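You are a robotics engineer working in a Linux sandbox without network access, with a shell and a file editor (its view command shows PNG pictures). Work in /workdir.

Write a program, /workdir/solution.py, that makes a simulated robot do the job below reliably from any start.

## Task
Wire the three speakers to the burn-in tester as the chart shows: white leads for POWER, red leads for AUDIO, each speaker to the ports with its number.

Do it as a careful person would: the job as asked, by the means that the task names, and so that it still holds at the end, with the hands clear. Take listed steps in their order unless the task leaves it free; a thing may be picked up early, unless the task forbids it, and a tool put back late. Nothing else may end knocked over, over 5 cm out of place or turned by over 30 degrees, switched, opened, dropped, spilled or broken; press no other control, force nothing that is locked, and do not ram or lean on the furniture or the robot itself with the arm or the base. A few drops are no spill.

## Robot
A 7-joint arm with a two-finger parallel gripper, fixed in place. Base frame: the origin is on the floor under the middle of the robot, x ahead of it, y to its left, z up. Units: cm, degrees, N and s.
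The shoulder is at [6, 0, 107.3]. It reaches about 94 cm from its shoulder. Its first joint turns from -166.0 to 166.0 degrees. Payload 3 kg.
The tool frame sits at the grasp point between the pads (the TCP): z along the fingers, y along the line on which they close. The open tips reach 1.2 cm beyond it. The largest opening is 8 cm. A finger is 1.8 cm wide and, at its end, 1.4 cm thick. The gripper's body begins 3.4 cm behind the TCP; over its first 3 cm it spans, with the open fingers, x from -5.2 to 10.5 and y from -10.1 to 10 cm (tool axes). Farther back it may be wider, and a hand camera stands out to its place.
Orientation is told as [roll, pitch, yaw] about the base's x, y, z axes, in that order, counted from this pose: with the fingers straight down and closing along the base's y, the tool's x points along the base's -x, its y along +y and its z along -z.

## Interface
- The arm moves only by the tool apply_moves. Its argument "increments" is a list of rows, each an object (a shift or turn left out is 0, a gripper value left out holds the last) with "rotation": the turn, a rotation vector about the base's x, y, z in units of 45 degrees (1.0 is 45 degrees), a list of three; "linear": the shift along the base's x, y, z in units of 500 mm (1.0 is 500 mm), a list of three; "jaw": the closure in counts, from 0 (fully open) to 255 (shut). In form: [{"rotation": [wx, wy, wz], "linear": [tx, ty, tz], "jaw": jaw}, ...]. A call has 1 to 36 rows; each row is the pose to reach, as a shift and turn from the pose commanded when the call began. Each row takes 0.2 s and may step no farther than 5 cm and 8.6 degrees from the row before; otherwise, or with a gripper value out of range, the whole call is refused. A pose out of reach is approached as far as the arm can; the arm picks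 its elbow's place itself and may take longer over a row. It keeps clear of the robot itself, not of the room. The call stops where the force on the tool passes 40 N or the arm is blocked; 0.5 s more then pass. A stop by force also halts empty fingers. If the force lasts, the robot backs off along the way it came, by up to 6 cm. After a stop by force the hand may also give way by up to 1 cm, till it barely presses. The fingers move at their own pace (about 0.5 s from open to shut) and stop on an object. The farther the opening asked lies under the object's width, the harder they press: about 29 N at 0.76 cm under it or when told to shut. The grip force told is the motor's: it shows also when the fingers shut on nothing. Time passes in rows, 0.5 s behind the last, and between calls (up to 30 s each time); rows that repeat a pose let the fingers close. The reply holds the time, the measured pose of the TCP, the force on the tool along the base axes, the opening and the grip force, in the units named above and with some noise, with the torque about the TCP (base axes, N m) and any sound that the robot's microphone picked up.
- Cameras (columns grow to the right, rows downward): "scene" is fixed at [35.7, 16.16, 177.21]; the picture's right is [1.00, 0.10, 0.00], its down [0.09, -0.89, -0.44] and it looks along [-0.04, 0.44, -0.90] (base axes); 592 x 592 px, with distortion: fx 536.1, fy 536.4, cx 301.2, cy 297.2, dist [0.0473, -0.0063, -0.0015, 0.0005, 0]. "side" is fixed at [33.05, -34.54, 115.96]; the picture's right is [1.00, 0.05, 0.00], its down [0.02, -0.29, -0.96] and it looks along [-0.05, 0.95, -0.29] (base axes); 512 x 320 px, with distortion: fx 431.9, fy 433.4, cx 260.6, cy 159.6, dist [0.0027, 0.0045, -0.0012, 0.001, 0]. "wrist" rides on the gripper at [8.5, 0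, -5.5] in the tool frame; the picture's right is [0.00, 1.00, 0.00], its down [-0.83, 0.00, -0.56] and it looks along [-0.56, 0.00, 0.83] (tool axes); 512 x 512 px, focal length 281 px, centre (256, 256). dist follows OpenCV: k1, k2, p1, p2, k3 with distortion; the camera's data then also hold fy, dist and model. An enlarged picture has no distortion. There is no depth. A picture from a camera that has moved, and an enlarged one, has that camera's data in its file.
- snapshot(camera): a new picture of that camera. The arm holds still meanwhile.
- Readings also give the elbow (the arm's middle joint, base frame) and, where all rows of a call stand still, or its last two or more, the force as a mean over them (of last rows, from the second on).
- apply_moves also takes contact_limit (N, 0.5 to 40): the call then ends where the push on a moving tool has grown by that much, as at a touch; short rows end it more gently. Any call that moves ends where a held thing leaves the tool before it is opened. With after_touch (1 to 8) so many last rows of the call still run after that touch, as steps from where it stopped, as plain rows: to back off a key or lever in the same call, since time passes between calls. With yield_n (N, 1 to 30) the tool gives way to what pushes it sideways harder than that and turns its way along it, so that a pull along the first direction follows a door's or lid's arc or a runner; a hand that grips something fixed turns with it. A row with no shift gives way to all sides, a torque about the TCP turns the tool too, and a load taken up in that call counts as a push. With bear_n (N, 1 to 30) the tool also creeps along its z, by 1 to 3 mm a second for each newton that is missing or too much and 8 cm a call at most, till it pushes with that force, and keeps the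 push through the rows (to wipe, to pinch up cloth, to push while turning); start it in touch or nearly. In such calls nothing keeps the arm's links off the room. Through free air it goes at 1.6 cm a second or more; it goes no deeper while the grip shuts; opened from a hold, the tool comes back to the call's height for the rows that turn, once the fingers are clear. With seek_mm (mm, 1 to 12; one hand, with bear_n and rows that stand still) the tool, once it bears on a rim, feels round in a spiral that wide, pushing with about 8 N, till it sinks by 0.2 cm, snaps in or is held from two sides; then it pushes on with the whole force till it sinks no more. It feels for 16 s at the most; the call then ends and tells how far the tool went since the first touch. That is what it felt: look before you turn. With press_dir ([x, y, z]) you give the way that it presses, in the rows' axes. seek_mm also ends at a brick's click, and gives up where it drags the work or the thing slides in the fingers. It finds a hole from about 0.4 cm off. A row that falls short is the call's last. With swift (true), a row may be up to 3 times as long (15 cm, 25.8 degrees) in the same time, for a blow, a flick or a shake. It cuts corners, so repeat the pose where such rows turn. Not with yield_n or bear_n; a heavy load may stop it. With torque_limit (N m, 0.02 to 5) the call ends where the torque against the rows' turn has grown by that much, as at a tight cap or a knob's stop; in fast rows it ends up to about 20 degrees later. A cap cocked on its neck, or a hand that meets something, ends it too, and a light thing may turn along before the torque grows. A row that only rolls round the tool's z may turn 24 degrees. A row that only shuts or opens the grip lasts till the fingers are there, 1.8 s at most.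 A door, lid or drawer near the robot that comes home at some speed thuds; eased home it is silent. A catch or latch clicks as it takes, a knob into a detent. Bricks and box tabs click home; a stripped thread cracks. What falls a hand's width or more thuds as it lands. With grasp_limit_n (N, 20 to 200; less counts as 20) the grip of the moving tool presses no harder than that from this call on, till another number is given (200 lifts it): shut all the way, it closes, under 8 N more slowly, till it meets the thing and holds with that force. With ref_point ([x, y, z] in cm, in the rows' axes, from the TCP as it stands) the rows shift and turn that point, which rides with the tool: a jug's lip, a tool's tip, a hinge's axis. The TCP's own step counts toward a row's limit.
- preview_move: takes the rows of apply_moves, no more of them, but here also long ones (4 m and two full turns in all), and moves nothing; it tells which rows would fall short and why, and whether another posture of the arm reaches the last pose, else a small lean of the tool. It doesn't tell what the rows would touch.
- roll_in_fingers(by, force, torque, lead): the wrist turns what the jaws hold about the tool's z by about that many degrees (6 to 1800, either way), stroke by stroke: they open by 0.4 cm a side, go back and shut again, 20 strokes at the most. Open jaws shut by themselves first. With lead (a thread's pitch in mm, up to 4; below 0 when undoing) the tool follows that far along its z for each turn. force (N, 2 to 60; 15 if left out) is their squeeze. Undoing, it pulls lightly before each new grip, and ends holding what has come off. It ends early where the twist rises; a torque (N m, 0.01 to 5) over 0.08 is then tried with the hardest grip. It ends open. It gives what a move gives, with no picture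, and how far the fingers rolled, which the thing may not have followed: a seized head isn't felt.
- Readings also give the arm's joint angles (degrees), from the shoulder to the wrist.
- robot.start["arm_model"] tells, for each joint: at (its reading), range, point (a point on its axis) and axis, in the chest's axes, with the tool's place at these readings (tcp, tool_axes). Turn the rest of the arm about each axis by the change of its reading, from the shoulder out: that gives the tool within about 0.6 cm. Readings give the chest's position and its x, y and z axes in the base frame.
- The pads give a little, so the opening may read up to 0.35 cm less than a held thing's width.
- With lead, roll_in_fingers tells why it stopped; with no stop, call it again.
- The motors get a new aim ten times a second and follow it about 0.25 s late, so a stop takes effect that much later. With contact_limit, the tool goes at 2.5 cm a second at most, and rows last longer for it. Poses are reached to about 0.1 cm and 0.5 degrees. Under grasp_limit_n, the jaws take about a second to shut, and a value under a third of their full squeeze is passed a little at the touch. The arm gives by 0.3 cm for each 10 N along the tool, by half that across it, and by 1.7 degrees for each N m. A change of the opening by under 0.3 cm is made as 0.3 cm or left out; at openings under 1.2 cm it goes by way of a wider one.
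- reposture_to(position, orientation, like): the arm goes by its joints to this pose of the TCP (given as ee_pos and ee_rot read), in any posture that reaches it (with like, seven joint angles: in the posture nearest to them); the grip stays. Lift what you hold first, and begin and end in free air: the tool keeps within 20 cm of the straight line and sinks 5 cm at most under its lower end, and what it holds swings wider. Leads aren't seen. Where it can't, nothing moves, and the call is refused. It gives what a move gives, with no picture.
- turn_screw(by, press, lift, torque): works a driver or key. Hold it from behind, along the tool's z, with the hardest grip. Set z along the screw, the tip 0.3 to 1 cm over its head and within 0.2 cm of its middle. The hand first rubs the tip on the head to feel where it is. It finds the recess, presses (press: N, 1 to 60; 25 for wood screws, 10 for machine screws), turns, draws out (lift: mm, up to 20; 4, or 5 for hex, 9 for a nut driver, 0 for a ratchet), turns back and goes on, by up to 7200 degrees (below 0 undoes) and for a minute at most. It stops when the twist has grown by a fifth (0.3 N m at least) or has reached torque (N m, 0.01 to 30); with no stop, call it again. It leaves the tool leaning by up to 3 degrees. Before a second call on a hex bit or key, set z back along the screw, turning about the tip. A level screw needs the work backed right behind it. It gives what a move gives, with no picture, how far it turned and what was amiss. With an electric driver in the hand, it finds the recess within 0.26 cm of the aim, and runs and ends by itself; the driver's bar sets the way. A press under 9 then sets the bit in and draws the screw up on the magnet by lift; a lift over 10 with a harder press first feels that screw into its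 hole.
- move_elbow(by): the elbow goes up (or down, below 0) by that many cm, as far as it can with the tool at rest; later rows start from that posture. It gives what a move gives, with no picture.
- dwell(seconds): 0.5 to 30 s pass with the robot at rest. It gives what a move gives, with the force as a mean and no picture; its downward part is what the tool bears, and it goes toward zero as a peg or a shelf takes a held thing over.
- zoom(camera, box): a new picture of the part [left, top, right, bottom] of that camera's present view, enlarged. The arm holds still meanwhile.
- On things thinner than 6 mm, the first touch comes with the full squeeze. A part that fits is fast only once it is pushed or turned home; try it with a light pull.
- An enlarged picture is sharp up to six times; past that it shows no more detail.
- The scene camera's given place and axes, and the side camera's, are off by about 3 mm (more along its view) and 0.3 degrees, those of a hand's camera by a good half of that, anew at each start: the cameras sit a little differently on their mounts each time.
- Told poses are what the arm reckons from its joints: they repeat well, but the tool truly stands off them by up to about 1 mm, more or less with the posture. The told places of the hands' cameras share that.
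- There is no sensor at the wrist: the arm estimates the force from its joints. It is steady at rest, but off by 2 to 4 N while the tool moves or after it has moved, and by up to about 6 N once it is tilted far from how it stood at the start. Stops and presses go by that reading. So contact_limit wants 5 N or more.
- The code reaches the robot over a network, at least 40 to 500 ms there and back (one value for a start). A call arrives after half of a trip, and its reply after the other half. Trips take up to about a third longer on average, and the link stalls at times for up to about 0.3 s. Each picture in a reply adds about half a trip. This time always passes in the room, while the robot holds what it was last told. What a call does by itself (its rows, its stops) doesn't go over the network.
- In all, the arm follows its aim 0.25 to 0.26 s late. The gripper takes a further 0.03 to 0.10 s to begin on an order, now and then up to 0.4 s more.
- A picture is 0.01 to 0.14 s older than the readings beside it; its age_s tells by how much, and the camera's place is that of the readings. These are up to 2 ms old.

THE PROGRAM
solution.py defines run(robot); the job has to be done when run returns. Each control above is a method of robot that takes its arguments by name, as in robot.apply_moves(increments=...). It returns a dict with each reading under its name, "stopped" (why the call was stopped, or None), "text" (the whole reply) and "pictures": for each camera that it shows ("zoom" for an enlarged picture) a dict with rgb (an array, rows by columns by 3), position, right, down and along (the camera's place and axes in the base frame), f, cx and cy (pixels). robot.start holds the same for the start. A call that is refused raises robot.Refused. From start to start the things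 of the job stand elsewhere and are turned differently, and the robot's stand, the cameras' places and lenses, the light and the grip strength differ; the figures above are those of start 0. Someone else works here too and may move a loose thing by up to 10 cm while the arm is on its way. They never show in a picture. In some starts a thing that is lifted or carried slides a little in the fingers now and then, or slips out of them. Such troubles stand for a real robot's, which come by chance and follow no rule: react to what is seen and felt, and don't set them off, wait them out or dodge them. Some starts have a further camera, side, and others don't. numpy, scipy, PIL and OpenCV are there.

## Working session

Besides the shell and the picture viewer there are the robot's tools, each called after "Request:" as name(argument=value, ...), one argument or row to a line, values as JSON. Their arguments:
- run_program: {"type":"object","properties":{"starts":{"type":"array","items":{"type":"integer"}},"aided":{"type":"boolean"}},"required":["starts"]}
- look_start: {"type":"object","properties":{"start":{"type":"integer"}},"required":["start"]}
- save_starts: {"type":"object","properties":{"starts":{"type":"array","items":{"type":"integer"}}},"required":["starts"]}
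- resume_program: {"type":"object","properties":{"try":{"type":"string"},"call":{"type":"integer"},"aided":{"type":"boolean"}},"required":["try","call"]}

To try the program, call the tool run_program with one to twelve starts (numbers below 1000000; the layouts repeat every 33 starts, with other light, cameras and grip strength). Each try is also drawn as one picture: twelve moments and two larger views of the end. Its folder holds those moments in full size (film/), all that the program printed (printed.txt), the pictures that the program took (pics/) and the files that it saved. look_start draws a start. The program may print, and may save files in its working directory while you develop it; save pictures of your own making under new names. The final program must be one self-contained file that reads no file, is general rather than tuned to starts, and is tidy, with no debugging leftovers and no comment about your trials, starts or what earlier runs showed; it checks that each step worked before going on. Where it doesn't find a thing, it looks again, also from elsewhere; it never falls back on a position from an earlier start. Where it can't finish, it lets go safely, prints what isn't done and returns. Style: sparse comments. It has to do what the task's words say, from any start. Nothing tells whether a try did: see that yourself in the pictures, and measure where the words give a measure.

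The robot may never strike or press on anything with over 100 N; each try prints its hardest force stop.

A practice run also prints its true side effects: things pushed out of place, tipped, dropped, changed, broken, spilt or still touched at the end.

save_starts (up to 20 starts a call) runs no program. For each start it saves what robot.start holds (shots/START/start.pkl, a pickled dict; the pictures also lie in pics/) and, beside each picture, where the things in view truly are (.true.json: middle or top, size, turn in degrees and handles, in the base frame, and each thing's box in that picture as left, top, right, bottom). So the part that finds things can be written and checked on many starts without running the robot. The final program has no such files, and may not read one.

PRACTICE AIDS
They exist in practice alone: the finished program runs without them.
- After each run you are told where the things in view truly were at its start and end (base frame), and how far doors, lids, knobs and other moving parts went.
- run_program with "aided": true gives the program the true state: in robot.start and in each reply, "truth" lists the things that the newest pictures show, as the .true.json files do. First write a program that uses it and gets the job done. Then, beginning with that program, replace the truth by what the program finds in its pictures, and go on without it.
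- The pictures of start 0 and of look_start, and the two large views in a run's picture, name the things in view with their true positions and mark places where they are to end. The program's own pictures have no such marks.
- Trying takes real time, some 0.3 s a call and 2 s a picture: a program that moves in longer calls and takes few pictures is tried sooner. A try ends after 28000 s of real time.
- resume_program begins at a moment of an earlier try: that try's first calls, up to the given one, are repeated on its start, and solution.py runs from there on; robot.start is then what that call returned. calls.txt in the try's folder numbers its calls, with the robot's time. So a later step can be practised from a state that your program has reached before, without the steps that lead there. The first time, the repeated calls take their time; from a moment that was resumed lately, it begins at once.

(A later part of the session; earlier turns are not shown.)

```bash
cd /workdir && cat t41.py t43.py t44.py; cat src/60_work.py
```

```text
from dv import *
R=pickle.load(open('pitch.pkl','rb'))
for k in('wide','slim'):
    S=[(r,refined(asview(r['view']),Plug(r['kind'],*r['plug']))) for r in R if r['kind']==k and r['ih']]
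    print(k,np.unique([round(p.dip) for r,p in S],return_counts=True))
    print(' shift',np.percentile([Plug(r['kind'],*r['plug']).local(p.at)[0]-r['fe']-0.05 for r,p in S if p.dip==0],[0,1,5,10,50,90,100]))
    print([(round(p.dip),round(float(r['ih'][1] or 0),2)) for r,p in S if p.dip>0])
for run,dbg,kind,ids in (('053_start306','054_start306','wide',(224,250,276,323,388,411,536,559,582,700,1136)),('053_start301','054_start301','slim',(498,540,646,911))):
    e=load(dbg,['survey'])[0]; sh=load(dbg,['calibrated'])[0]['a'][0]
    for i in ids:
        d=json.load(open('runs/%s/pics/%03d_zoom.json'%(run,i))); d['rgb']=cv2.imread('runs/%s/pics/%03d_zoom.png'%(run,i))[...,::-1].copy()
        v=View(d); v.p=(v.p+v.r@sh-e['origin'])@e['axes']; v.r=e['axes'].T@v.r
        at=v.hit(vec(256,256),2,0.4)[:2]; m=Map([v],at[0]+vec(-5,5),at[1]+vec(-5,5),0.04,e['mat_edge'])
        pl=[p for p in m.plugs([kind,'on edge']) if np.linalg.norm(p.at-at)<1.5][0]; q=Plug(kind,pl.at,pl.heading); p=refined(v,q)
        print(i,pl.kind,round(p.dip),q.local(p.at),round(front_edge(v,q),2))
from dv import *
R=pickle.load(open('pitchr.pkl','rb'))
def body_ends(view, plug):
    ahead, left = (np.r_[direction(plug.heading + a), 0] for a in (0, 90))
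    half = WIDTH[plug.kind] / 2
    rgb = view.sample(grid(raised(plug.at, 0), left, ahead, (-half - 0.4, half + 0.4), (-2.4, 3.6), 0.02)) + 1.0
    warmth = blur(rgb[..., 0] / (rgb[..., 0]+rgb[..., 2]), 1)
    mat, body = np.percentile(warmth[:, [0, -1]], 30), np.median(warmth[120:170, 30:-30])
    narrow = np.nonzero((warmth > (mat + body) / 2).sum(1) * 0.02 < 2 * half - 0.18)[0] * 0.02 - 2.4
    return narrow[narrow < 0.4].max(initial=-2.4), narrow[narrow > 0.4].min(initial=3.6)
def lie(view,plug,fe,C):
    eye,h=plug.local(view.p[:2])[0],view.p[2]; T=THICK[plug.kind]-0.03
    rear,front=body_ends(view,plug)
    fb=eye+(BODY/2+fe-eye)*h/(h-T)
    th=np.radians(np.arange(-15,45.,0.25))
    s=eye+(fb-eye)*(1-(T*np.cos(th))/h)-T*np.sin(th)
    miss=eye+(rear-C-eye)*(1-(BODY*np.sin(th))/h)-(s-BODY*np.cos(th))
    i=np.abs(miss).argmin(); return np.degrees(th[i]),front-fb
C=float(sys.argv[1])
for r in R:
    v=asview(r['view']); p=Plug(r['kind'],*r['plug']); r['th'],r['df']=lie(v,p,r['fe'],C)
S=[r for r in R if r['ih']]
print(len(S),'th',np.percentile([r['th'] for r in S],[0,1,5,25,50,75,90,95,99,100]),'df',np.percentile([r['df'] for r in S],[0,1,5,10,25,50,75,90,95,99,100]))
for r in sorted(R,key=lambda r:-r['th'])[:16]: print(r['run'][5:],r['n'],round(r['th'],1),round(r['df'],2),r['ih'] and round(float(r['ih'][0]),2),r['pu'],r['retry'],[t[4:24] for t in r['tr']])
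print('bad')
for r in R:
    if r['retry']>1 or any('slid' in t or 'shifted' in t or 'snap' in t for t in r['tr']): print(r['run'][5:],r['n'],round(r['th'],1),round(r['df'],2),r['ih'] and round(float(r['ih'][0]),2),r['pu'],r['retry'],[t[4:24] for t in r['tr']])
from dv import *
exec(open('t43.py').read().split('def lie')[0])
R+=pickle.load(open('pitch.pkl','rb'))
for r in R:
    v=asview(r['view']); p=Plug(r['kind'],*r['plug']); eye,h=p.local(v.p[:2])[0],v.p[2]; T=THICK[p.kind]-0.03
    rear,front=body_ends(v,p); fb=eye+(BODY/2+r['fe']-eye)*h/(h-T)
    if p.kind!='red': fb=min(fb,front)
    r['side']='t' if h<13 else 's'; r['x']=(eye,h,T,rear,fb); r['ex']=BODY-((eye+(fb-eye)*(1-T/h))-rear); r['df']=front-fb
for k in('red','wide','slim'):
  for s in 'ts':
    S=[r for r in R if r['kind']==k and r['side']==s and r['ih']]
    if S: print(k,s,len(S),np.median([r['x'][:2] for r in S],0),'short by',np.percentile([r['ex'] for r in S],[0,1,5,25,50,75,90,95,99,100]),'df',np.percentile([r['df'] for r in S],[1,10,50,90]))


# ---------------------------------------------------------------- the work

def note(*a):
    pass


class Wiring:
    ROUNDS = 80

    def __init__(self, robot):
        self.robot, self.arm = robot, Arm(robot)
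        self.done = {"tester": set(), "speaker": set()}
        self.failures, self.last_seen, self.tidied, self.ends = [], {}, 0, []
        self.survey = self.room = self.mat_edge = self.on_top = None
        self.gaping, self.mended = [], []
        self.aims, self.on_edge, self.twisted, self.twists = [], [], None, itertools.cycle((0, 0, 60, 0, 0, -60))

    @property
    def side(self):
        """The speakers' plugs would be in the hand's way, so the tester comes first."""
        return "speaker" if len(self.done["tester"]) == 6 or self.done["speaker"] else "tester"

    def travel(self, stops):
        _, posture = self.arm.best_posture(stops)
        if posture is None:
            raise Trouble("a pose is out of reach")
        self.arm.begin(stops, posture)

    def sightings(self):
        """Pictures in which to look for the tester: those of the start, then new ones with the arm swung round."""
        pictures = self.robot.start["pictures"]
        yield from (View(pictures[camera]) for camera in ("scene", "wrist", "side") if camera in pictures)
        ahead = heading_of(self.arm.p)
        for heading in ahead + vec(0, 40, -40, 80, -80, 120, -120):
            try:
                self.travel([(raised(40 * direction(heading), self.arm.kin.shoulder[2] + 18), hand(heading, 0))])
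            except Trouble:
                continue
            yield self.arm.photo()
            yield View(self.robot.snapshot(camera="scene")["pictures"]["scene"])

    def find_tester(self):
        arm = self.arm
        for view in self.sightings():
            found = find_buttons(view, arm.kin.shoulder[2] - 18)
            if found:
                arm.shift_frame(*found)
                over_the_mat = [(vec(0, -20, 38), hand(0, 0))]
                try:
                    self.travel(over_the_mat)
                except Trouble:
                    arm.round_the_mast()
                    self.travel(over_the_mat)
                closer = find_buttons(arm.photo(), BUTTONS[2])
                note('found', *found, closer and closer[0], closer and closer[1])
                if closer:
                    return arm.shift_frame(*closer)
                arm.shift_frame(-arm.origin @ arm.axes, -found[1])
        raise Trouble("the tester was not found")

    def calibrate_camera(self):
        """Finds how the hand camera sits from the finger pads, against a new background if they do not show well."""
        arm = self.arm
        for y, z in ((-26, 11), (-22, 14), (-18, 17), (-22, 22)):
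            arm.go((vec(0, y, z), hand(0, 0)), gap=8.1)
            sights = [(arm.zoom_pixel((256 + 146 * side, 370), 5), side, arm.width) for side in (-1, 1)]
            arm.grip(0)
            shut = arm.zoom_pixel((256, 370), 5)
            shift, turned, miss = fit_mount(sights + [(shut, side, arm.width) for side in (-1, 1)])
            note('mount', shift, miss)
            if miss < 10:
                arm.mount_shift, arm.mount_turn = shift, turned
                return
        raise Trouble("the finger pads do not show in the hand camera")

    def calibrate(self):
        """Sets the working frame exactly on the tester's ports."""
        arm = self.arm
        looks = [(vec(x, -10, 10.5), hand(0, 22)) for x in (-10, 0, 10)]
        away = vec(10, -12, HIGH_ABOVE), hand(0, 10)
        self.travel([(vec(0, -24, HIGH_ABOVE), hand(0, 0)), (vec(0, -26, 11), hand(0, 0)), *looks, away])
        self.calibrate_camera()
        views = []
        for p, r in looks:
            arm.go((p, r), gap=8.1)
            views.append(arm.zoom(vec(p[0], 0, 7.5), 2.1))
        arm.go(away)
        arm.shift_frame(*fit_tester(views))
        note('calibrated', arm.mount_shift)

    def look_around(self):
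        arm = self.arm
        self.travel([(vec(5, -17, 48), hand(0, -12))])
        views = [arm.zoom(vec(x, -12, 0), 2.6) for x in (-25, 35, 5)]
        self.survey = Map(views, (-42, 50), (-29, 10), 0.08, self.mat_edge)
        self.mat_edge = self.survey.mat_edge
        plugged = [port_place(side, i) for side in self.done for i in self.done[side]]
        self.room, self.ends = Room(self.survey, plugged), []
        for colour, group in GROUPS.items():
            waiting, loose = self.waiting(colour), len(set(group) - self.done["tester"])
            if loose or waiting:
                self.ends += find_ends(self.survey, colour, waiting, loose, plugged, self.last_seen)
        self.last_seen = {e.port: e.plug for e in self.ends if e.port is not None and e.sure}
        note('survey', self.survey, self.ends, views)
        self.find_layers()

    def waiting(self, colour):
        return sorted(set(GROUPS[colour]) & self.done["tester"] - self.done["speaker"])

    def find_layers(self):
        """Finds out which lead lies on top where two cross; between two from the tester, the outermost crossing counts."""
        leads = [e for i, e in enumerate(self.ends) if not any(e.same_lead(other) for other in self.ends[:i])]
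        for a, b in itertools.combinations(leads, 2):
            for at in crossings(a.line, b.line)[:None if None in (a.port, b.port) else 1]:
                if a.colour == b.colour:
                    view = self.arm.zoom(raised(at, 0.45), 6)
                    darker = (dimming(view, a, b, at) - dimming(view, b, a, at)) / (0.04 if a.colour == "red" else 0.015)
                    note('crossing', view, at, darker, [a.line, b.line])
                else:
                    darker = 2 * np.subtract(*(self.survey.read(self.survey.ink[e.colour], at[None])[0] for e in (b, a)))
                for own, other, sign in ((a, b, 1), (b, a, -1)):
                    for end in filter(own.same_lead, self.ends):
                        end.over.append((other, ramp(sign * darker, -1, 1)))

    def check_ports(self):
        """Strikes off the ports that show an empty hole; tells whether there were any."""
        self.travel([(vec(0, -24, HIGH_ABOVE), hand(0, 15))])
        count = sum(map(len, self.done.values()))
        for side, index in [(side, index) for side in self.done for index in self.done[side]]:
            port = port_place(side, index)
            view = self.arm.zoom(port, 6)
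            score = find_hole(view, plug_kind(side, index), port, 0.3)[1]
            note('port', view, side, index, score)
            if score > 0.8:
                self.done[side].discard(index)
        return sum(map(len, self.done.values())) < count

    def job_for(self, end):
        if self.side == "speaker":
            index = min(self.waiting(end.colour)) if end.port is None else end.port
        else:
            index = next(i for i in GROUPS[end.colour] if i not in self.done["tester"])
        return Job(end, self.side, index, port_place(self.side, index))

    def heads(self):
        """The ends that are to be plugged in at this stage, and those not told apart yet."""
        if self.side == "speaker":
            return [e for e in self.ends if not e.loose and self.waiting(e.colour)]
        return [e for e in self.ends if e.port is None and not (e.sure and e.plug.kind == "slim" and e.mate)
                and set(GROUPS[e.colour]) - self.done["tester"]]

    def choose_job(self):
        """The best job, the ends of leads that had better be shifted first, and those that it would shut in."""
        heads, rated, easy = self.heads(), [], []
        for end in (e for e in heads if e.sure and (self.side, e.plug.kind) != ("tester", "slim")):
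            job, plug = self.job_for(end), end.plug
            crowd = crowding(self.survey, end, self.ends, self.side)
            tried = self.tries_at(plug.at)
            strain = job.plan(self.arm, self.room, plug) if plug.at[1] > self.mat_edge[1] - 0.8 else np.inf
            if self.side == "tester":
                course = cKDTree(laid_course(job.index))
                buried = [e for e in heads if not end.same_lead(e) and course.query(e.line)[0].min() < 1]
                harm = sum(1.5 if e.colour == "red" else 3 for e in buried)
            else:
                buried, harm = heads, abs(port_place("tester", end.port)[0]) / 4
            if self.on_top and plug.same_as(self.on_top, 8, 60):
                buried, harm = [], -10
            note('job', plug.kind, plug.at, round(plug.heading), job.index, round(crowd, 2), round(strain, 1), round(harm, 1), round(end.burden(), 1))
            if strain < TOO_AWKWARD:
                easy.append(end)
                if crowd < 0.25 and tried < 2:
                    rated.append((0.3 * strain + 40 * crowd + 6 * tried + harm + end.burden(), job, buried))
        hard = [e for e in heads if not any(map(e.same_lead, easy))]
        cornered = [e for e in hard if e.loose and ((abs(e.line[:, 0]) < 20) & (e.line[:, 1] > -6)).mean() > 0.5]
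        if not rated:
            return None, heads, cornered
        _, job, buried = min(rated, key=lambda t: t[0])
        covering = [e for e in heads for other, surely in job.end.over if e.same_lead(other) and surely > (0.6 if e.loose else 0.3)]
        return job, covering + [e for e in buried if (e.sure or not e.plug) and e not in covering and e in hard], cornered

    def planner(self, end, goodness):
        ports = [] if end.loose else [end.port] if end.sure or not end.plug else self.waiting(end.colour)
        planner = ShiftPlanner(self.arm, self.room, self.survey, goodness, self.ends, end, ports)
        for plug in [e.plug for e in self.on_edge if e.port in ports][-4:]:
            planner.shun(plug, 14, 20)
        for aim in self.aims:
            planner.shun(aim, 4, 4)
        if end.plug:
            planner.shun(end.plug, 12, 4)
        return planner

    def choose_shift(self, awkward, worth):
        goodness, options = Goodness(self.arm, self.room, self.survey, self.side), []
        stuck = cKDTree([e.plug.at for e in awkward if e.plug] + [(99, 99)])
        in_the_way = [e for e in self.ends if not e.loose and e not in awkward and stuck.query(e.line[:24])[0].min() < 2.5]
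        lost = {e.colour for e in awkward if not e.plug}  # a plug out of sight leaves all of its colour in doubt
        for end in awkward + in_the_way:
            toll = end.burden() + 6 * (end in in_the_way) + 8 * (end.plug is not None and end.colour in lost)
            options += self.planner(end, goodness).options(self.failures, toll)
        return self.best_shift(options, worth, awkward)

    def best_shift(self, options, worth, to_be_taken=()):
        best, sequels = None, {}
        for shift in sorted(options, key=lambda s: s.cost)[:300]:
            if shift.cost > (best.cost - 1 if best else worth):
                break
            if self.room.blocks(shift.stops) or shift.twist and self.room.brushes_loops(shift.stops[-3:]):
                continue
            if shift.end in to_be_taken:
                key = shift.end.colour, *shift.outcome.at, shift.outcome.heading
                if key not in sequels:
                    sequels[key] = self.job_for(shift.end).plan(self.arm, self.room, shift.outcome)
< truncated lines 269-309 >
... plug.heading))
        self.touch_down(*stops[2], 0.25)
        arm.grip(0)
        note('gripped', kind, arm.p, arm.width)
        self.check_flat(job.end)
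        if not -0.13 < arm.width - GRIPPED[kind] < 0.15:
            raise Trouble("the fingers did not close on the plug")
        self.last_seen.pop(job.end.port, None)
        tied = [e for e in self.ends if e.port is not None and e is not job.end]
        near = any(np.linalg.norm(e.line - job.end.plug.at, axis=1).min() < 3 for e in tied)
        under = any(other in tied and surely > 0.3 for other, surely in job.end.over)
        note('carry', near, under)
        arm.go(*stops[3:], **gently(14, near or under or self.room.brushes_loops(stops[2:4])))
        if arm.width < GRIPPED[kind] - 0.2:
            raise Trouble("the plug slipped out")

    def push(self, touch, level, limit):
        """Pushes along the port in small steps; tells whether the plug snapped home, is blocked on the rim, or is part way in."""
        arm, rest, sent, outcome = self.arm, self.arm.force.copy(), self.arm.p.copy(), "part way"
        met, load, after_snap = None, np.zeros(3), 0
        for _ in range(33):
            step = 0.15 * Y + (touch - arm.p) * vec(0.5, 0, 0.5) * (arm.p[1] < touch[1])
            if load[1] < -10:
                step += load * vec(0.01, 0, 0.015)
            if met is not None and arm.p[1] > met + 0.2 and level > arm.p[2] + 0.05:
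                step += min(level - arm.p[2], 0.12) * Z
            sent += step
            arm.line(arm.p + step, arm.r)
            load = arm.force - rest
            met = arm.p[1] if met is None and load[1] < -2.5 else met
            note('push', arm.p - touch, load, arm.width, "snap" in arm.reply["text"], arm.stopped)
            if outcome == "home" or "snap" in arm.reply["text"]:
                outcome, after_snap = "home", after_snap + 1  # it snaps a millimetre short of the end
            elif load[1] < -15 and arm.p[1] < met + 0.09 and arm.p[1] < touch[1] + 1:
                outcome = "blocked"
            if outcome == "blocked" or after_snap > 3 or arm.stopped or load[1] < -33 or arm.p[1] > limit:
                break
        if not arm.stopped:
            arm.line(arm.p + (arm.p - sent), arm.r)
        return outcome

    def push_from_behind(self, hole, kind, limit):
        """A stiff plug slides in the fingers, so they take it by the neck and push on its shoulders."""
        arm, r = self.arm, self.arm.r
        arm.grip(WIDTH[kind] + 0.5)
        behind = hole - (BODY + 0.6 * TIP[kind]) * Y - r @ vec(-0.9, 0, 1.2) - 0.25 * Z
        arm.go((vec(hole[0], behind[1], arm.p[2]), r), (behind, r))
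        arm.grip(0)
        note('regrip', arm.zoom_pixel((256, 352), 4), arm.width)
        return self.push(behind - 1.5 * Y, behind[2] + 0.12, limit) if arm.holding else "lost"

    def plug_in(self, job):
        arm, kind = self.arm, job.end.plug.kind
        r, limit = hand(0, PLUG_IN_LEAN[job.side]), -2.1 if job.side == "tester" else -1.6
        lean, back = PICK[job.side]
        view = arm.zoom_pixel((256, 352), 6)
        note('held', view, kind, job.side)
        rise = tip_rise(view, arm.p, arm.r, kind, job.side, strict=len(self.failures) < 6)
        tip = r @ hand(0, lean).T @ vec(0, back + TIP[kind], THICK[kind] / 2 - tip_height(lean) + rise)
        arm.go((job.port + vec(0, -5.5, -0.3), r))
        view = arm.zoom(job.port, 5)
        hole, score = find_hole(view, kind, job.port, 0.3)
        note('hole', view, hole - job.port, score)
        if score < 0.7:
            hole = job.port
        for aside, off in ((0, 0), (0, 0.16), (0, -0.17), (0.17, 0), (-0.17, 0), (0, 0.32), (0, -0.34)):
            touch = hole - tip + vec(aside, 0, (off + 0.03) * (-1 if kind == "slim" else 1))
            arm.go((vec(arm.p[0], min(arm.p[1], touch[1] - 0.6), arm.p[2]), r), (touch - 0.6 * Y, r))
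            arm.line(touch - 0.15 * Y, r)
            outcome = self.push(touch, (hole - tip)[2] + rise - 0.08, limit)
            if outcome != "blocked":
                break
            note('retry')
        if outcome == "part way":
            outcome = self.push_from_behind(hole, kind, limit)
        note('pushed', kind, job.side, job.index, outcome)
        if outcome != "home":
            arm.go((arm.p - 3.5 * Y, r))
            if arm.holding or job.side == "tester":
                raise Trouble("the plug did not snap in")
        self.done[job.side].add(job.index)
        self.leave_port(kind)
        if outcome != "home" and not self.check_ports():  # it has slipped from the fingers and hangs in the port
            self.reseat(kind, job.port, 10)
            self.check_ports()

    def leave_port(self, kind):
        arm = self.arm
        arm.grip(WIDTH[kind] + 0.8)
        (x, y, z), r = arm.p, arm.r
        arm.go((vec(x, y - 0.6, z + 2), r), (vec(x, -6, z + 8), r), (vec(x, -10, HIGH_ABOVE), r))

    def mend(self):
        """Looks down on the speakers' plugs and presses home one that a tug has drawn part way out; tells whether it did."""
        arm, ports = self.arm, [port_place("speaker", i) for i in range(6)]
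        before, above = (vec(0, -15, 30), hand(0, 0)), (vec(0, -1, 29), hand(0, 0))
        self.travel([before, above])
        arm.go(above)
        shades = [gap_shade(arm.zoom(port, 6), plug_kind("speaker", i), port) for i, port in enumerate(ports)]
        note('shades', vec(*shades))
        self.gaping = [i for i in range(6) if shades[i] < 0.42]
        arm.go(before)
        for index in self.gaping:
            if self.mended.count(index) < 2:
                self.mended.append(index)
                self.reseat(plug_kind("speaker", index), ports[index], 7 + 3.5 * self.mended.count(index))
                return True
        return False

    def reseat(self, kind, port, resistance):
        """A drooping plug jams, so it is lifted under the push until it resists with this force."""
        arm, p, r = self.arm, port - 2.4 * Y, hand(0, PLUG_IN_LEAN["speaker"])
        stops = [(vec(p[0], -10, HIGH_ABOVE), r), (p + vec(0, -1, 5), r), (p, r)]
        self.travel(stops)
        arm.go(*stops[1:], gap=3.6, contact_limit=10)
        arm.grip(0)
        rest, load, lifting = arm.force.copy(), np.zeros(3), True
        for _ in range(30):
            if not arm.holding or arm.stopped or load[1] < -22 or arm.p[1] > -1.5:
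                break
            lifting = lifting and load[2] > -resistance and arm.p[2] < p[2] + 1
            arm.line(arm.p + vec(0.01 * load[0], 0.15 * (load[1] > -12 or not lifting), 0.1 * (lifting and load[1] < -5)), r)
            load = arm.force - rest
            note('reseat', arm.p - p, load)
        arm.line(arm.p + load * vec(0.02, 0.02, 0.03), r)
        self.leave_port(kind)

    def put_back(self, job):
        """Carries a plug that did not go in to a free spot on the mat."""
        arm = self.arm
        course = 360.0 if job.side == "speaker" and job.end.plug.heading < 0 else 0.0
        hold = Hold(0, 0, vec(arm.p[0], -12.5), course, 0, PICK[job.side][0], 0)
        arm.go((vec(arm.p[0], min(arm.p[1], -6), arm.p[2]), arm.r), (vec(arm.p[0], -11, max(arm.p[2], 10)), arm.r))
        shifts = self.planner(job.end, Goodness(arm, self.room, self.survey, job.side)).layings(hold)
        for shift in shifts:
            stops = shift.stops[5:-2]
            if not self.room.blocks(stops) and arm.strain_from_here(stops) < TOO_AWKWARD:
                note('put back', shift.outcome.at, shift.outcome.heading)
                self.on_top = shift.outcome
                return arm.go(*stops, **gently(10, shift.tied))

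    def do_job(self, job):
        self.failures.append(job.end.plug.at)
        self.on_top = None
        self.take(job)
        try:
            self.plug_in(job)
        except Trouble:
            if self.arm.holding and job.index not in self.done[job.side]:
                self.put_back(job)
            raise
        self.failures, self.aims, self.tidied = [], [], 0

    def do_shift(self, shift):
        arm, stops = self.arm, shift.stops
        note('shift', shift.cost, dict(vars(shift.hold), twist=shift.twist), stops[-2][0], shift.outcome.at, shift.outcome.heading)
        self.failures.append(shift.hold.at)
        self.on_top, self.tidied = shift.outcome, self.tidied + 1
        self.hover(stops, shift.posture, shift.hold.gap)
        self.touch_down(*stops[2], 0.6)
        arm.grip(0)
        note('gripped', 'cable', arm.p, arm.width)
        if not arm.holding:
            raise Trouble("the fingers missed the lead")
        if shift.hold.link == 0 and not shift.twist:
            self.check_flat(shift.end)
        self.aims.append(shift.outcome)
        arm.go(*stops[3:-1 if shift.twist else -2], **gently(7, shift.tied))
        if shift.twist:
            arm.grip(4)
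            arm.go(stops[-1])
        self.let_go()

    def rake(self, end):
        """Draws a lead away from the tester's foot, if the fingers can get at it."""
        arm, line = self.arm, resample(end.line, 1.0)
        cost = [10 * max(at[1], -3.3) + 0.05 * abs(i - len(line) / 2) + 5 * self.tries_at(at) for i, at in enumerate(line)]
        for at in line[np.argsort(cost)]:
            stops = raking_stops(at)
            if at[1] < -7 or self.room.blocks([(p - 0.6 * Y, r) for p, r in stops]):
                continue
            strain, posture = arm.best_posture(stops)
            if strain < TOO_AWKWARD:
                note('rake', at, strain)
                self.failures.append(at)
                self.tidied += 1
                self.hover(stops, posture, 0)
                self.touch_down(*stops[2], 1.0)
                arm.go(*stops[3:5], contact_limit=12)
                arm.go(stops[5])
                self.let_go()
                return True
        return False

    def tries_at(self, at):
        return sum(np.linalg.norm(at - failure) < 2.5 for failure in self.failures)

    def check_flat(self, end):
        """A white plug that stands on its edge or on a corner tells by its width in the fingers."""
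        width = self.arm.width
        if end.colour == "white" and (0.55 < width < 1 or end.port is not None and 1.25 < width < 1.45):
            self.twisted = self.arm.p[:2]
            raise Trouble("the plug does not lie flat")

    def untwist(self, end):
        """The waves in a cable stand its plug on edge in some courses, so it is laid another way."""
        self.on_edge.append(end)
        planner = self.planner(end, Goodness(self.arm, self.room, self.survey, self.side))
        for twist in itertools.islice(self.twists, 6):
            shift = self.best_shift(planner.untwistings(self.failures, twist), 90, [end] * (end in self.heads()))
            if shift:
                return shift

    def let_go(self):
        """Lays down what the fingers hold, and rises clear."""
        arm = self.arm
        floor, jolted = tip_height(lean_of(arm.r)), arm.jolted
        if arm.holding and arm.p[2] > floor + 0.6:
            if arm.p[1] > -11 and arm.p[2] > 7:
                arm.line(vec(arm.p[0], -12, arm.p[2]), contact_limit=30)
            arm.line(raised(arm.p[:2], min(arm.p[2], 6)), contact_limit=15, rest=0)
            arm.line(raised(arm.p[:2], floor + 0.25), contact_limit=8, rest=0, step=0.4)
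        arm.grip(max(arm.width + 0.8, 2.6))  # a twisted plug could jam across its corners in less
        if abs(arm.p[0]) < 18 and arm.p[1] > -5 and arm.p[2] > 2.5:
            arm.line(vec(arm.p[0], -6, arm.p[2] + 3), contact_limit=15)
        self.rise_clear(jolted or self.room.brushes_loops([(arm.p, arm.r)] * 2))

    def rise_clear(self, wary):
        """A cable can catch on the ledge of a finger pad; then the hand sinks again, opens wide and steps aside."""
        arm = self.arm
        for aside in (0, 0, 3, -6, 9, -12, 6):
            arm.line(raised(arm.p[:2], max(arm.p[2], HOVER)), **gently(12, wary))
            if not arm.jolted:
                arm.line(raised(nearer(arm.p), max(arm.p[2], HIGH_ABOVE)), **gently(12, wary))
            if not arm.jolted:
                return
            note('caught', arm.p, arm.force)
            wary = True
            arm.line(raised(arm.p[:2], max(arm.p[2] - 4, 3)), gap=8.1, contact_limit=12)
            x, y, z = arm.p + aside * arm.r[:, 1]
            arm.line(vec(x, min(y, -8), z), contact_limit=12)
        raise Caught("the hand is caught in a lead")

    def step(self):
        """Looks, and then plugs one end in or moves a lead to where it can be taken; False if there is no way on."""
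        self.look_around()
        twisted, self.twisted = self.twisted, None
        for end in self.ends if twisted is not None else ():
            shift = end.plug and np.linalg.norm(end.plug.at - twisted) < 2 and self.untwist(end)
            if shift:
                self.do_shift(shift)
                return True
        job, awkward, cornered = self.choose_job()
        if job is None and any(e.plug is None for e in self.ends) and self.check_ports():
            return True
        shift = None
        if cornered and (job is None or self.tidied < 4):
            shift = self.choose_shift(cornered, 20)
            if not shift and self.rake(cornered[0]):
                return True
        if not shift and awkward and (job is None or self.tidied < 2):
            shift = self.choose_shift(awkward, 10 + job.end.burden() if job else 90)
        if shift:
            self.do_shift(shift)
        elif job:
            self.do_job(job)
        return bool(job or shift)

    def work(self):
        self.find_tester()
        self.calibrate()
        idle = 0
        for _ in range(self.ROUNDS):
            try:
                if len(self.done["speaker"]) == 6 and not self.check_ports() and not self.mend():
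                    break
                idle = 0 if len(self.done["speaker"]) == 6 or self.step() else idle + 1
                if idle == 2:
                    note('stuck')
                    break
            except (Trouble, self.robot.Refused) as trouble:
                note('trouble', str(trouble), self.arm.stopped)
                self.let_go()

    def report(self):
        missing = [f"the {'POWER' if i < 3 else 'AUDIO'} lead {i % 3 + 1} is not in the {side}"
                   for side in self.done for i in range(6) if i not in self.done[side]]
        missing += [f"the {'POWER' if i < 3 else 'AUDIO'} plug of speaker {i % 3 + 1} may not be quite home" for i in self.gaping]
        print("Not done: " + "; ".join(missing) + "." if missing else "All six leads are plugged in at both ends.")


def run(robot):
    wiring = Wiring(robot)
    try:
        wiring.work()
    except Exception as error:
        print("Stopped:", error)
        if wiring.room and not isinstance(error, Caught):
            with contextlib.suppress(robot.Refused, Caught):
                wiring.let_go()
    wiring.report()
```

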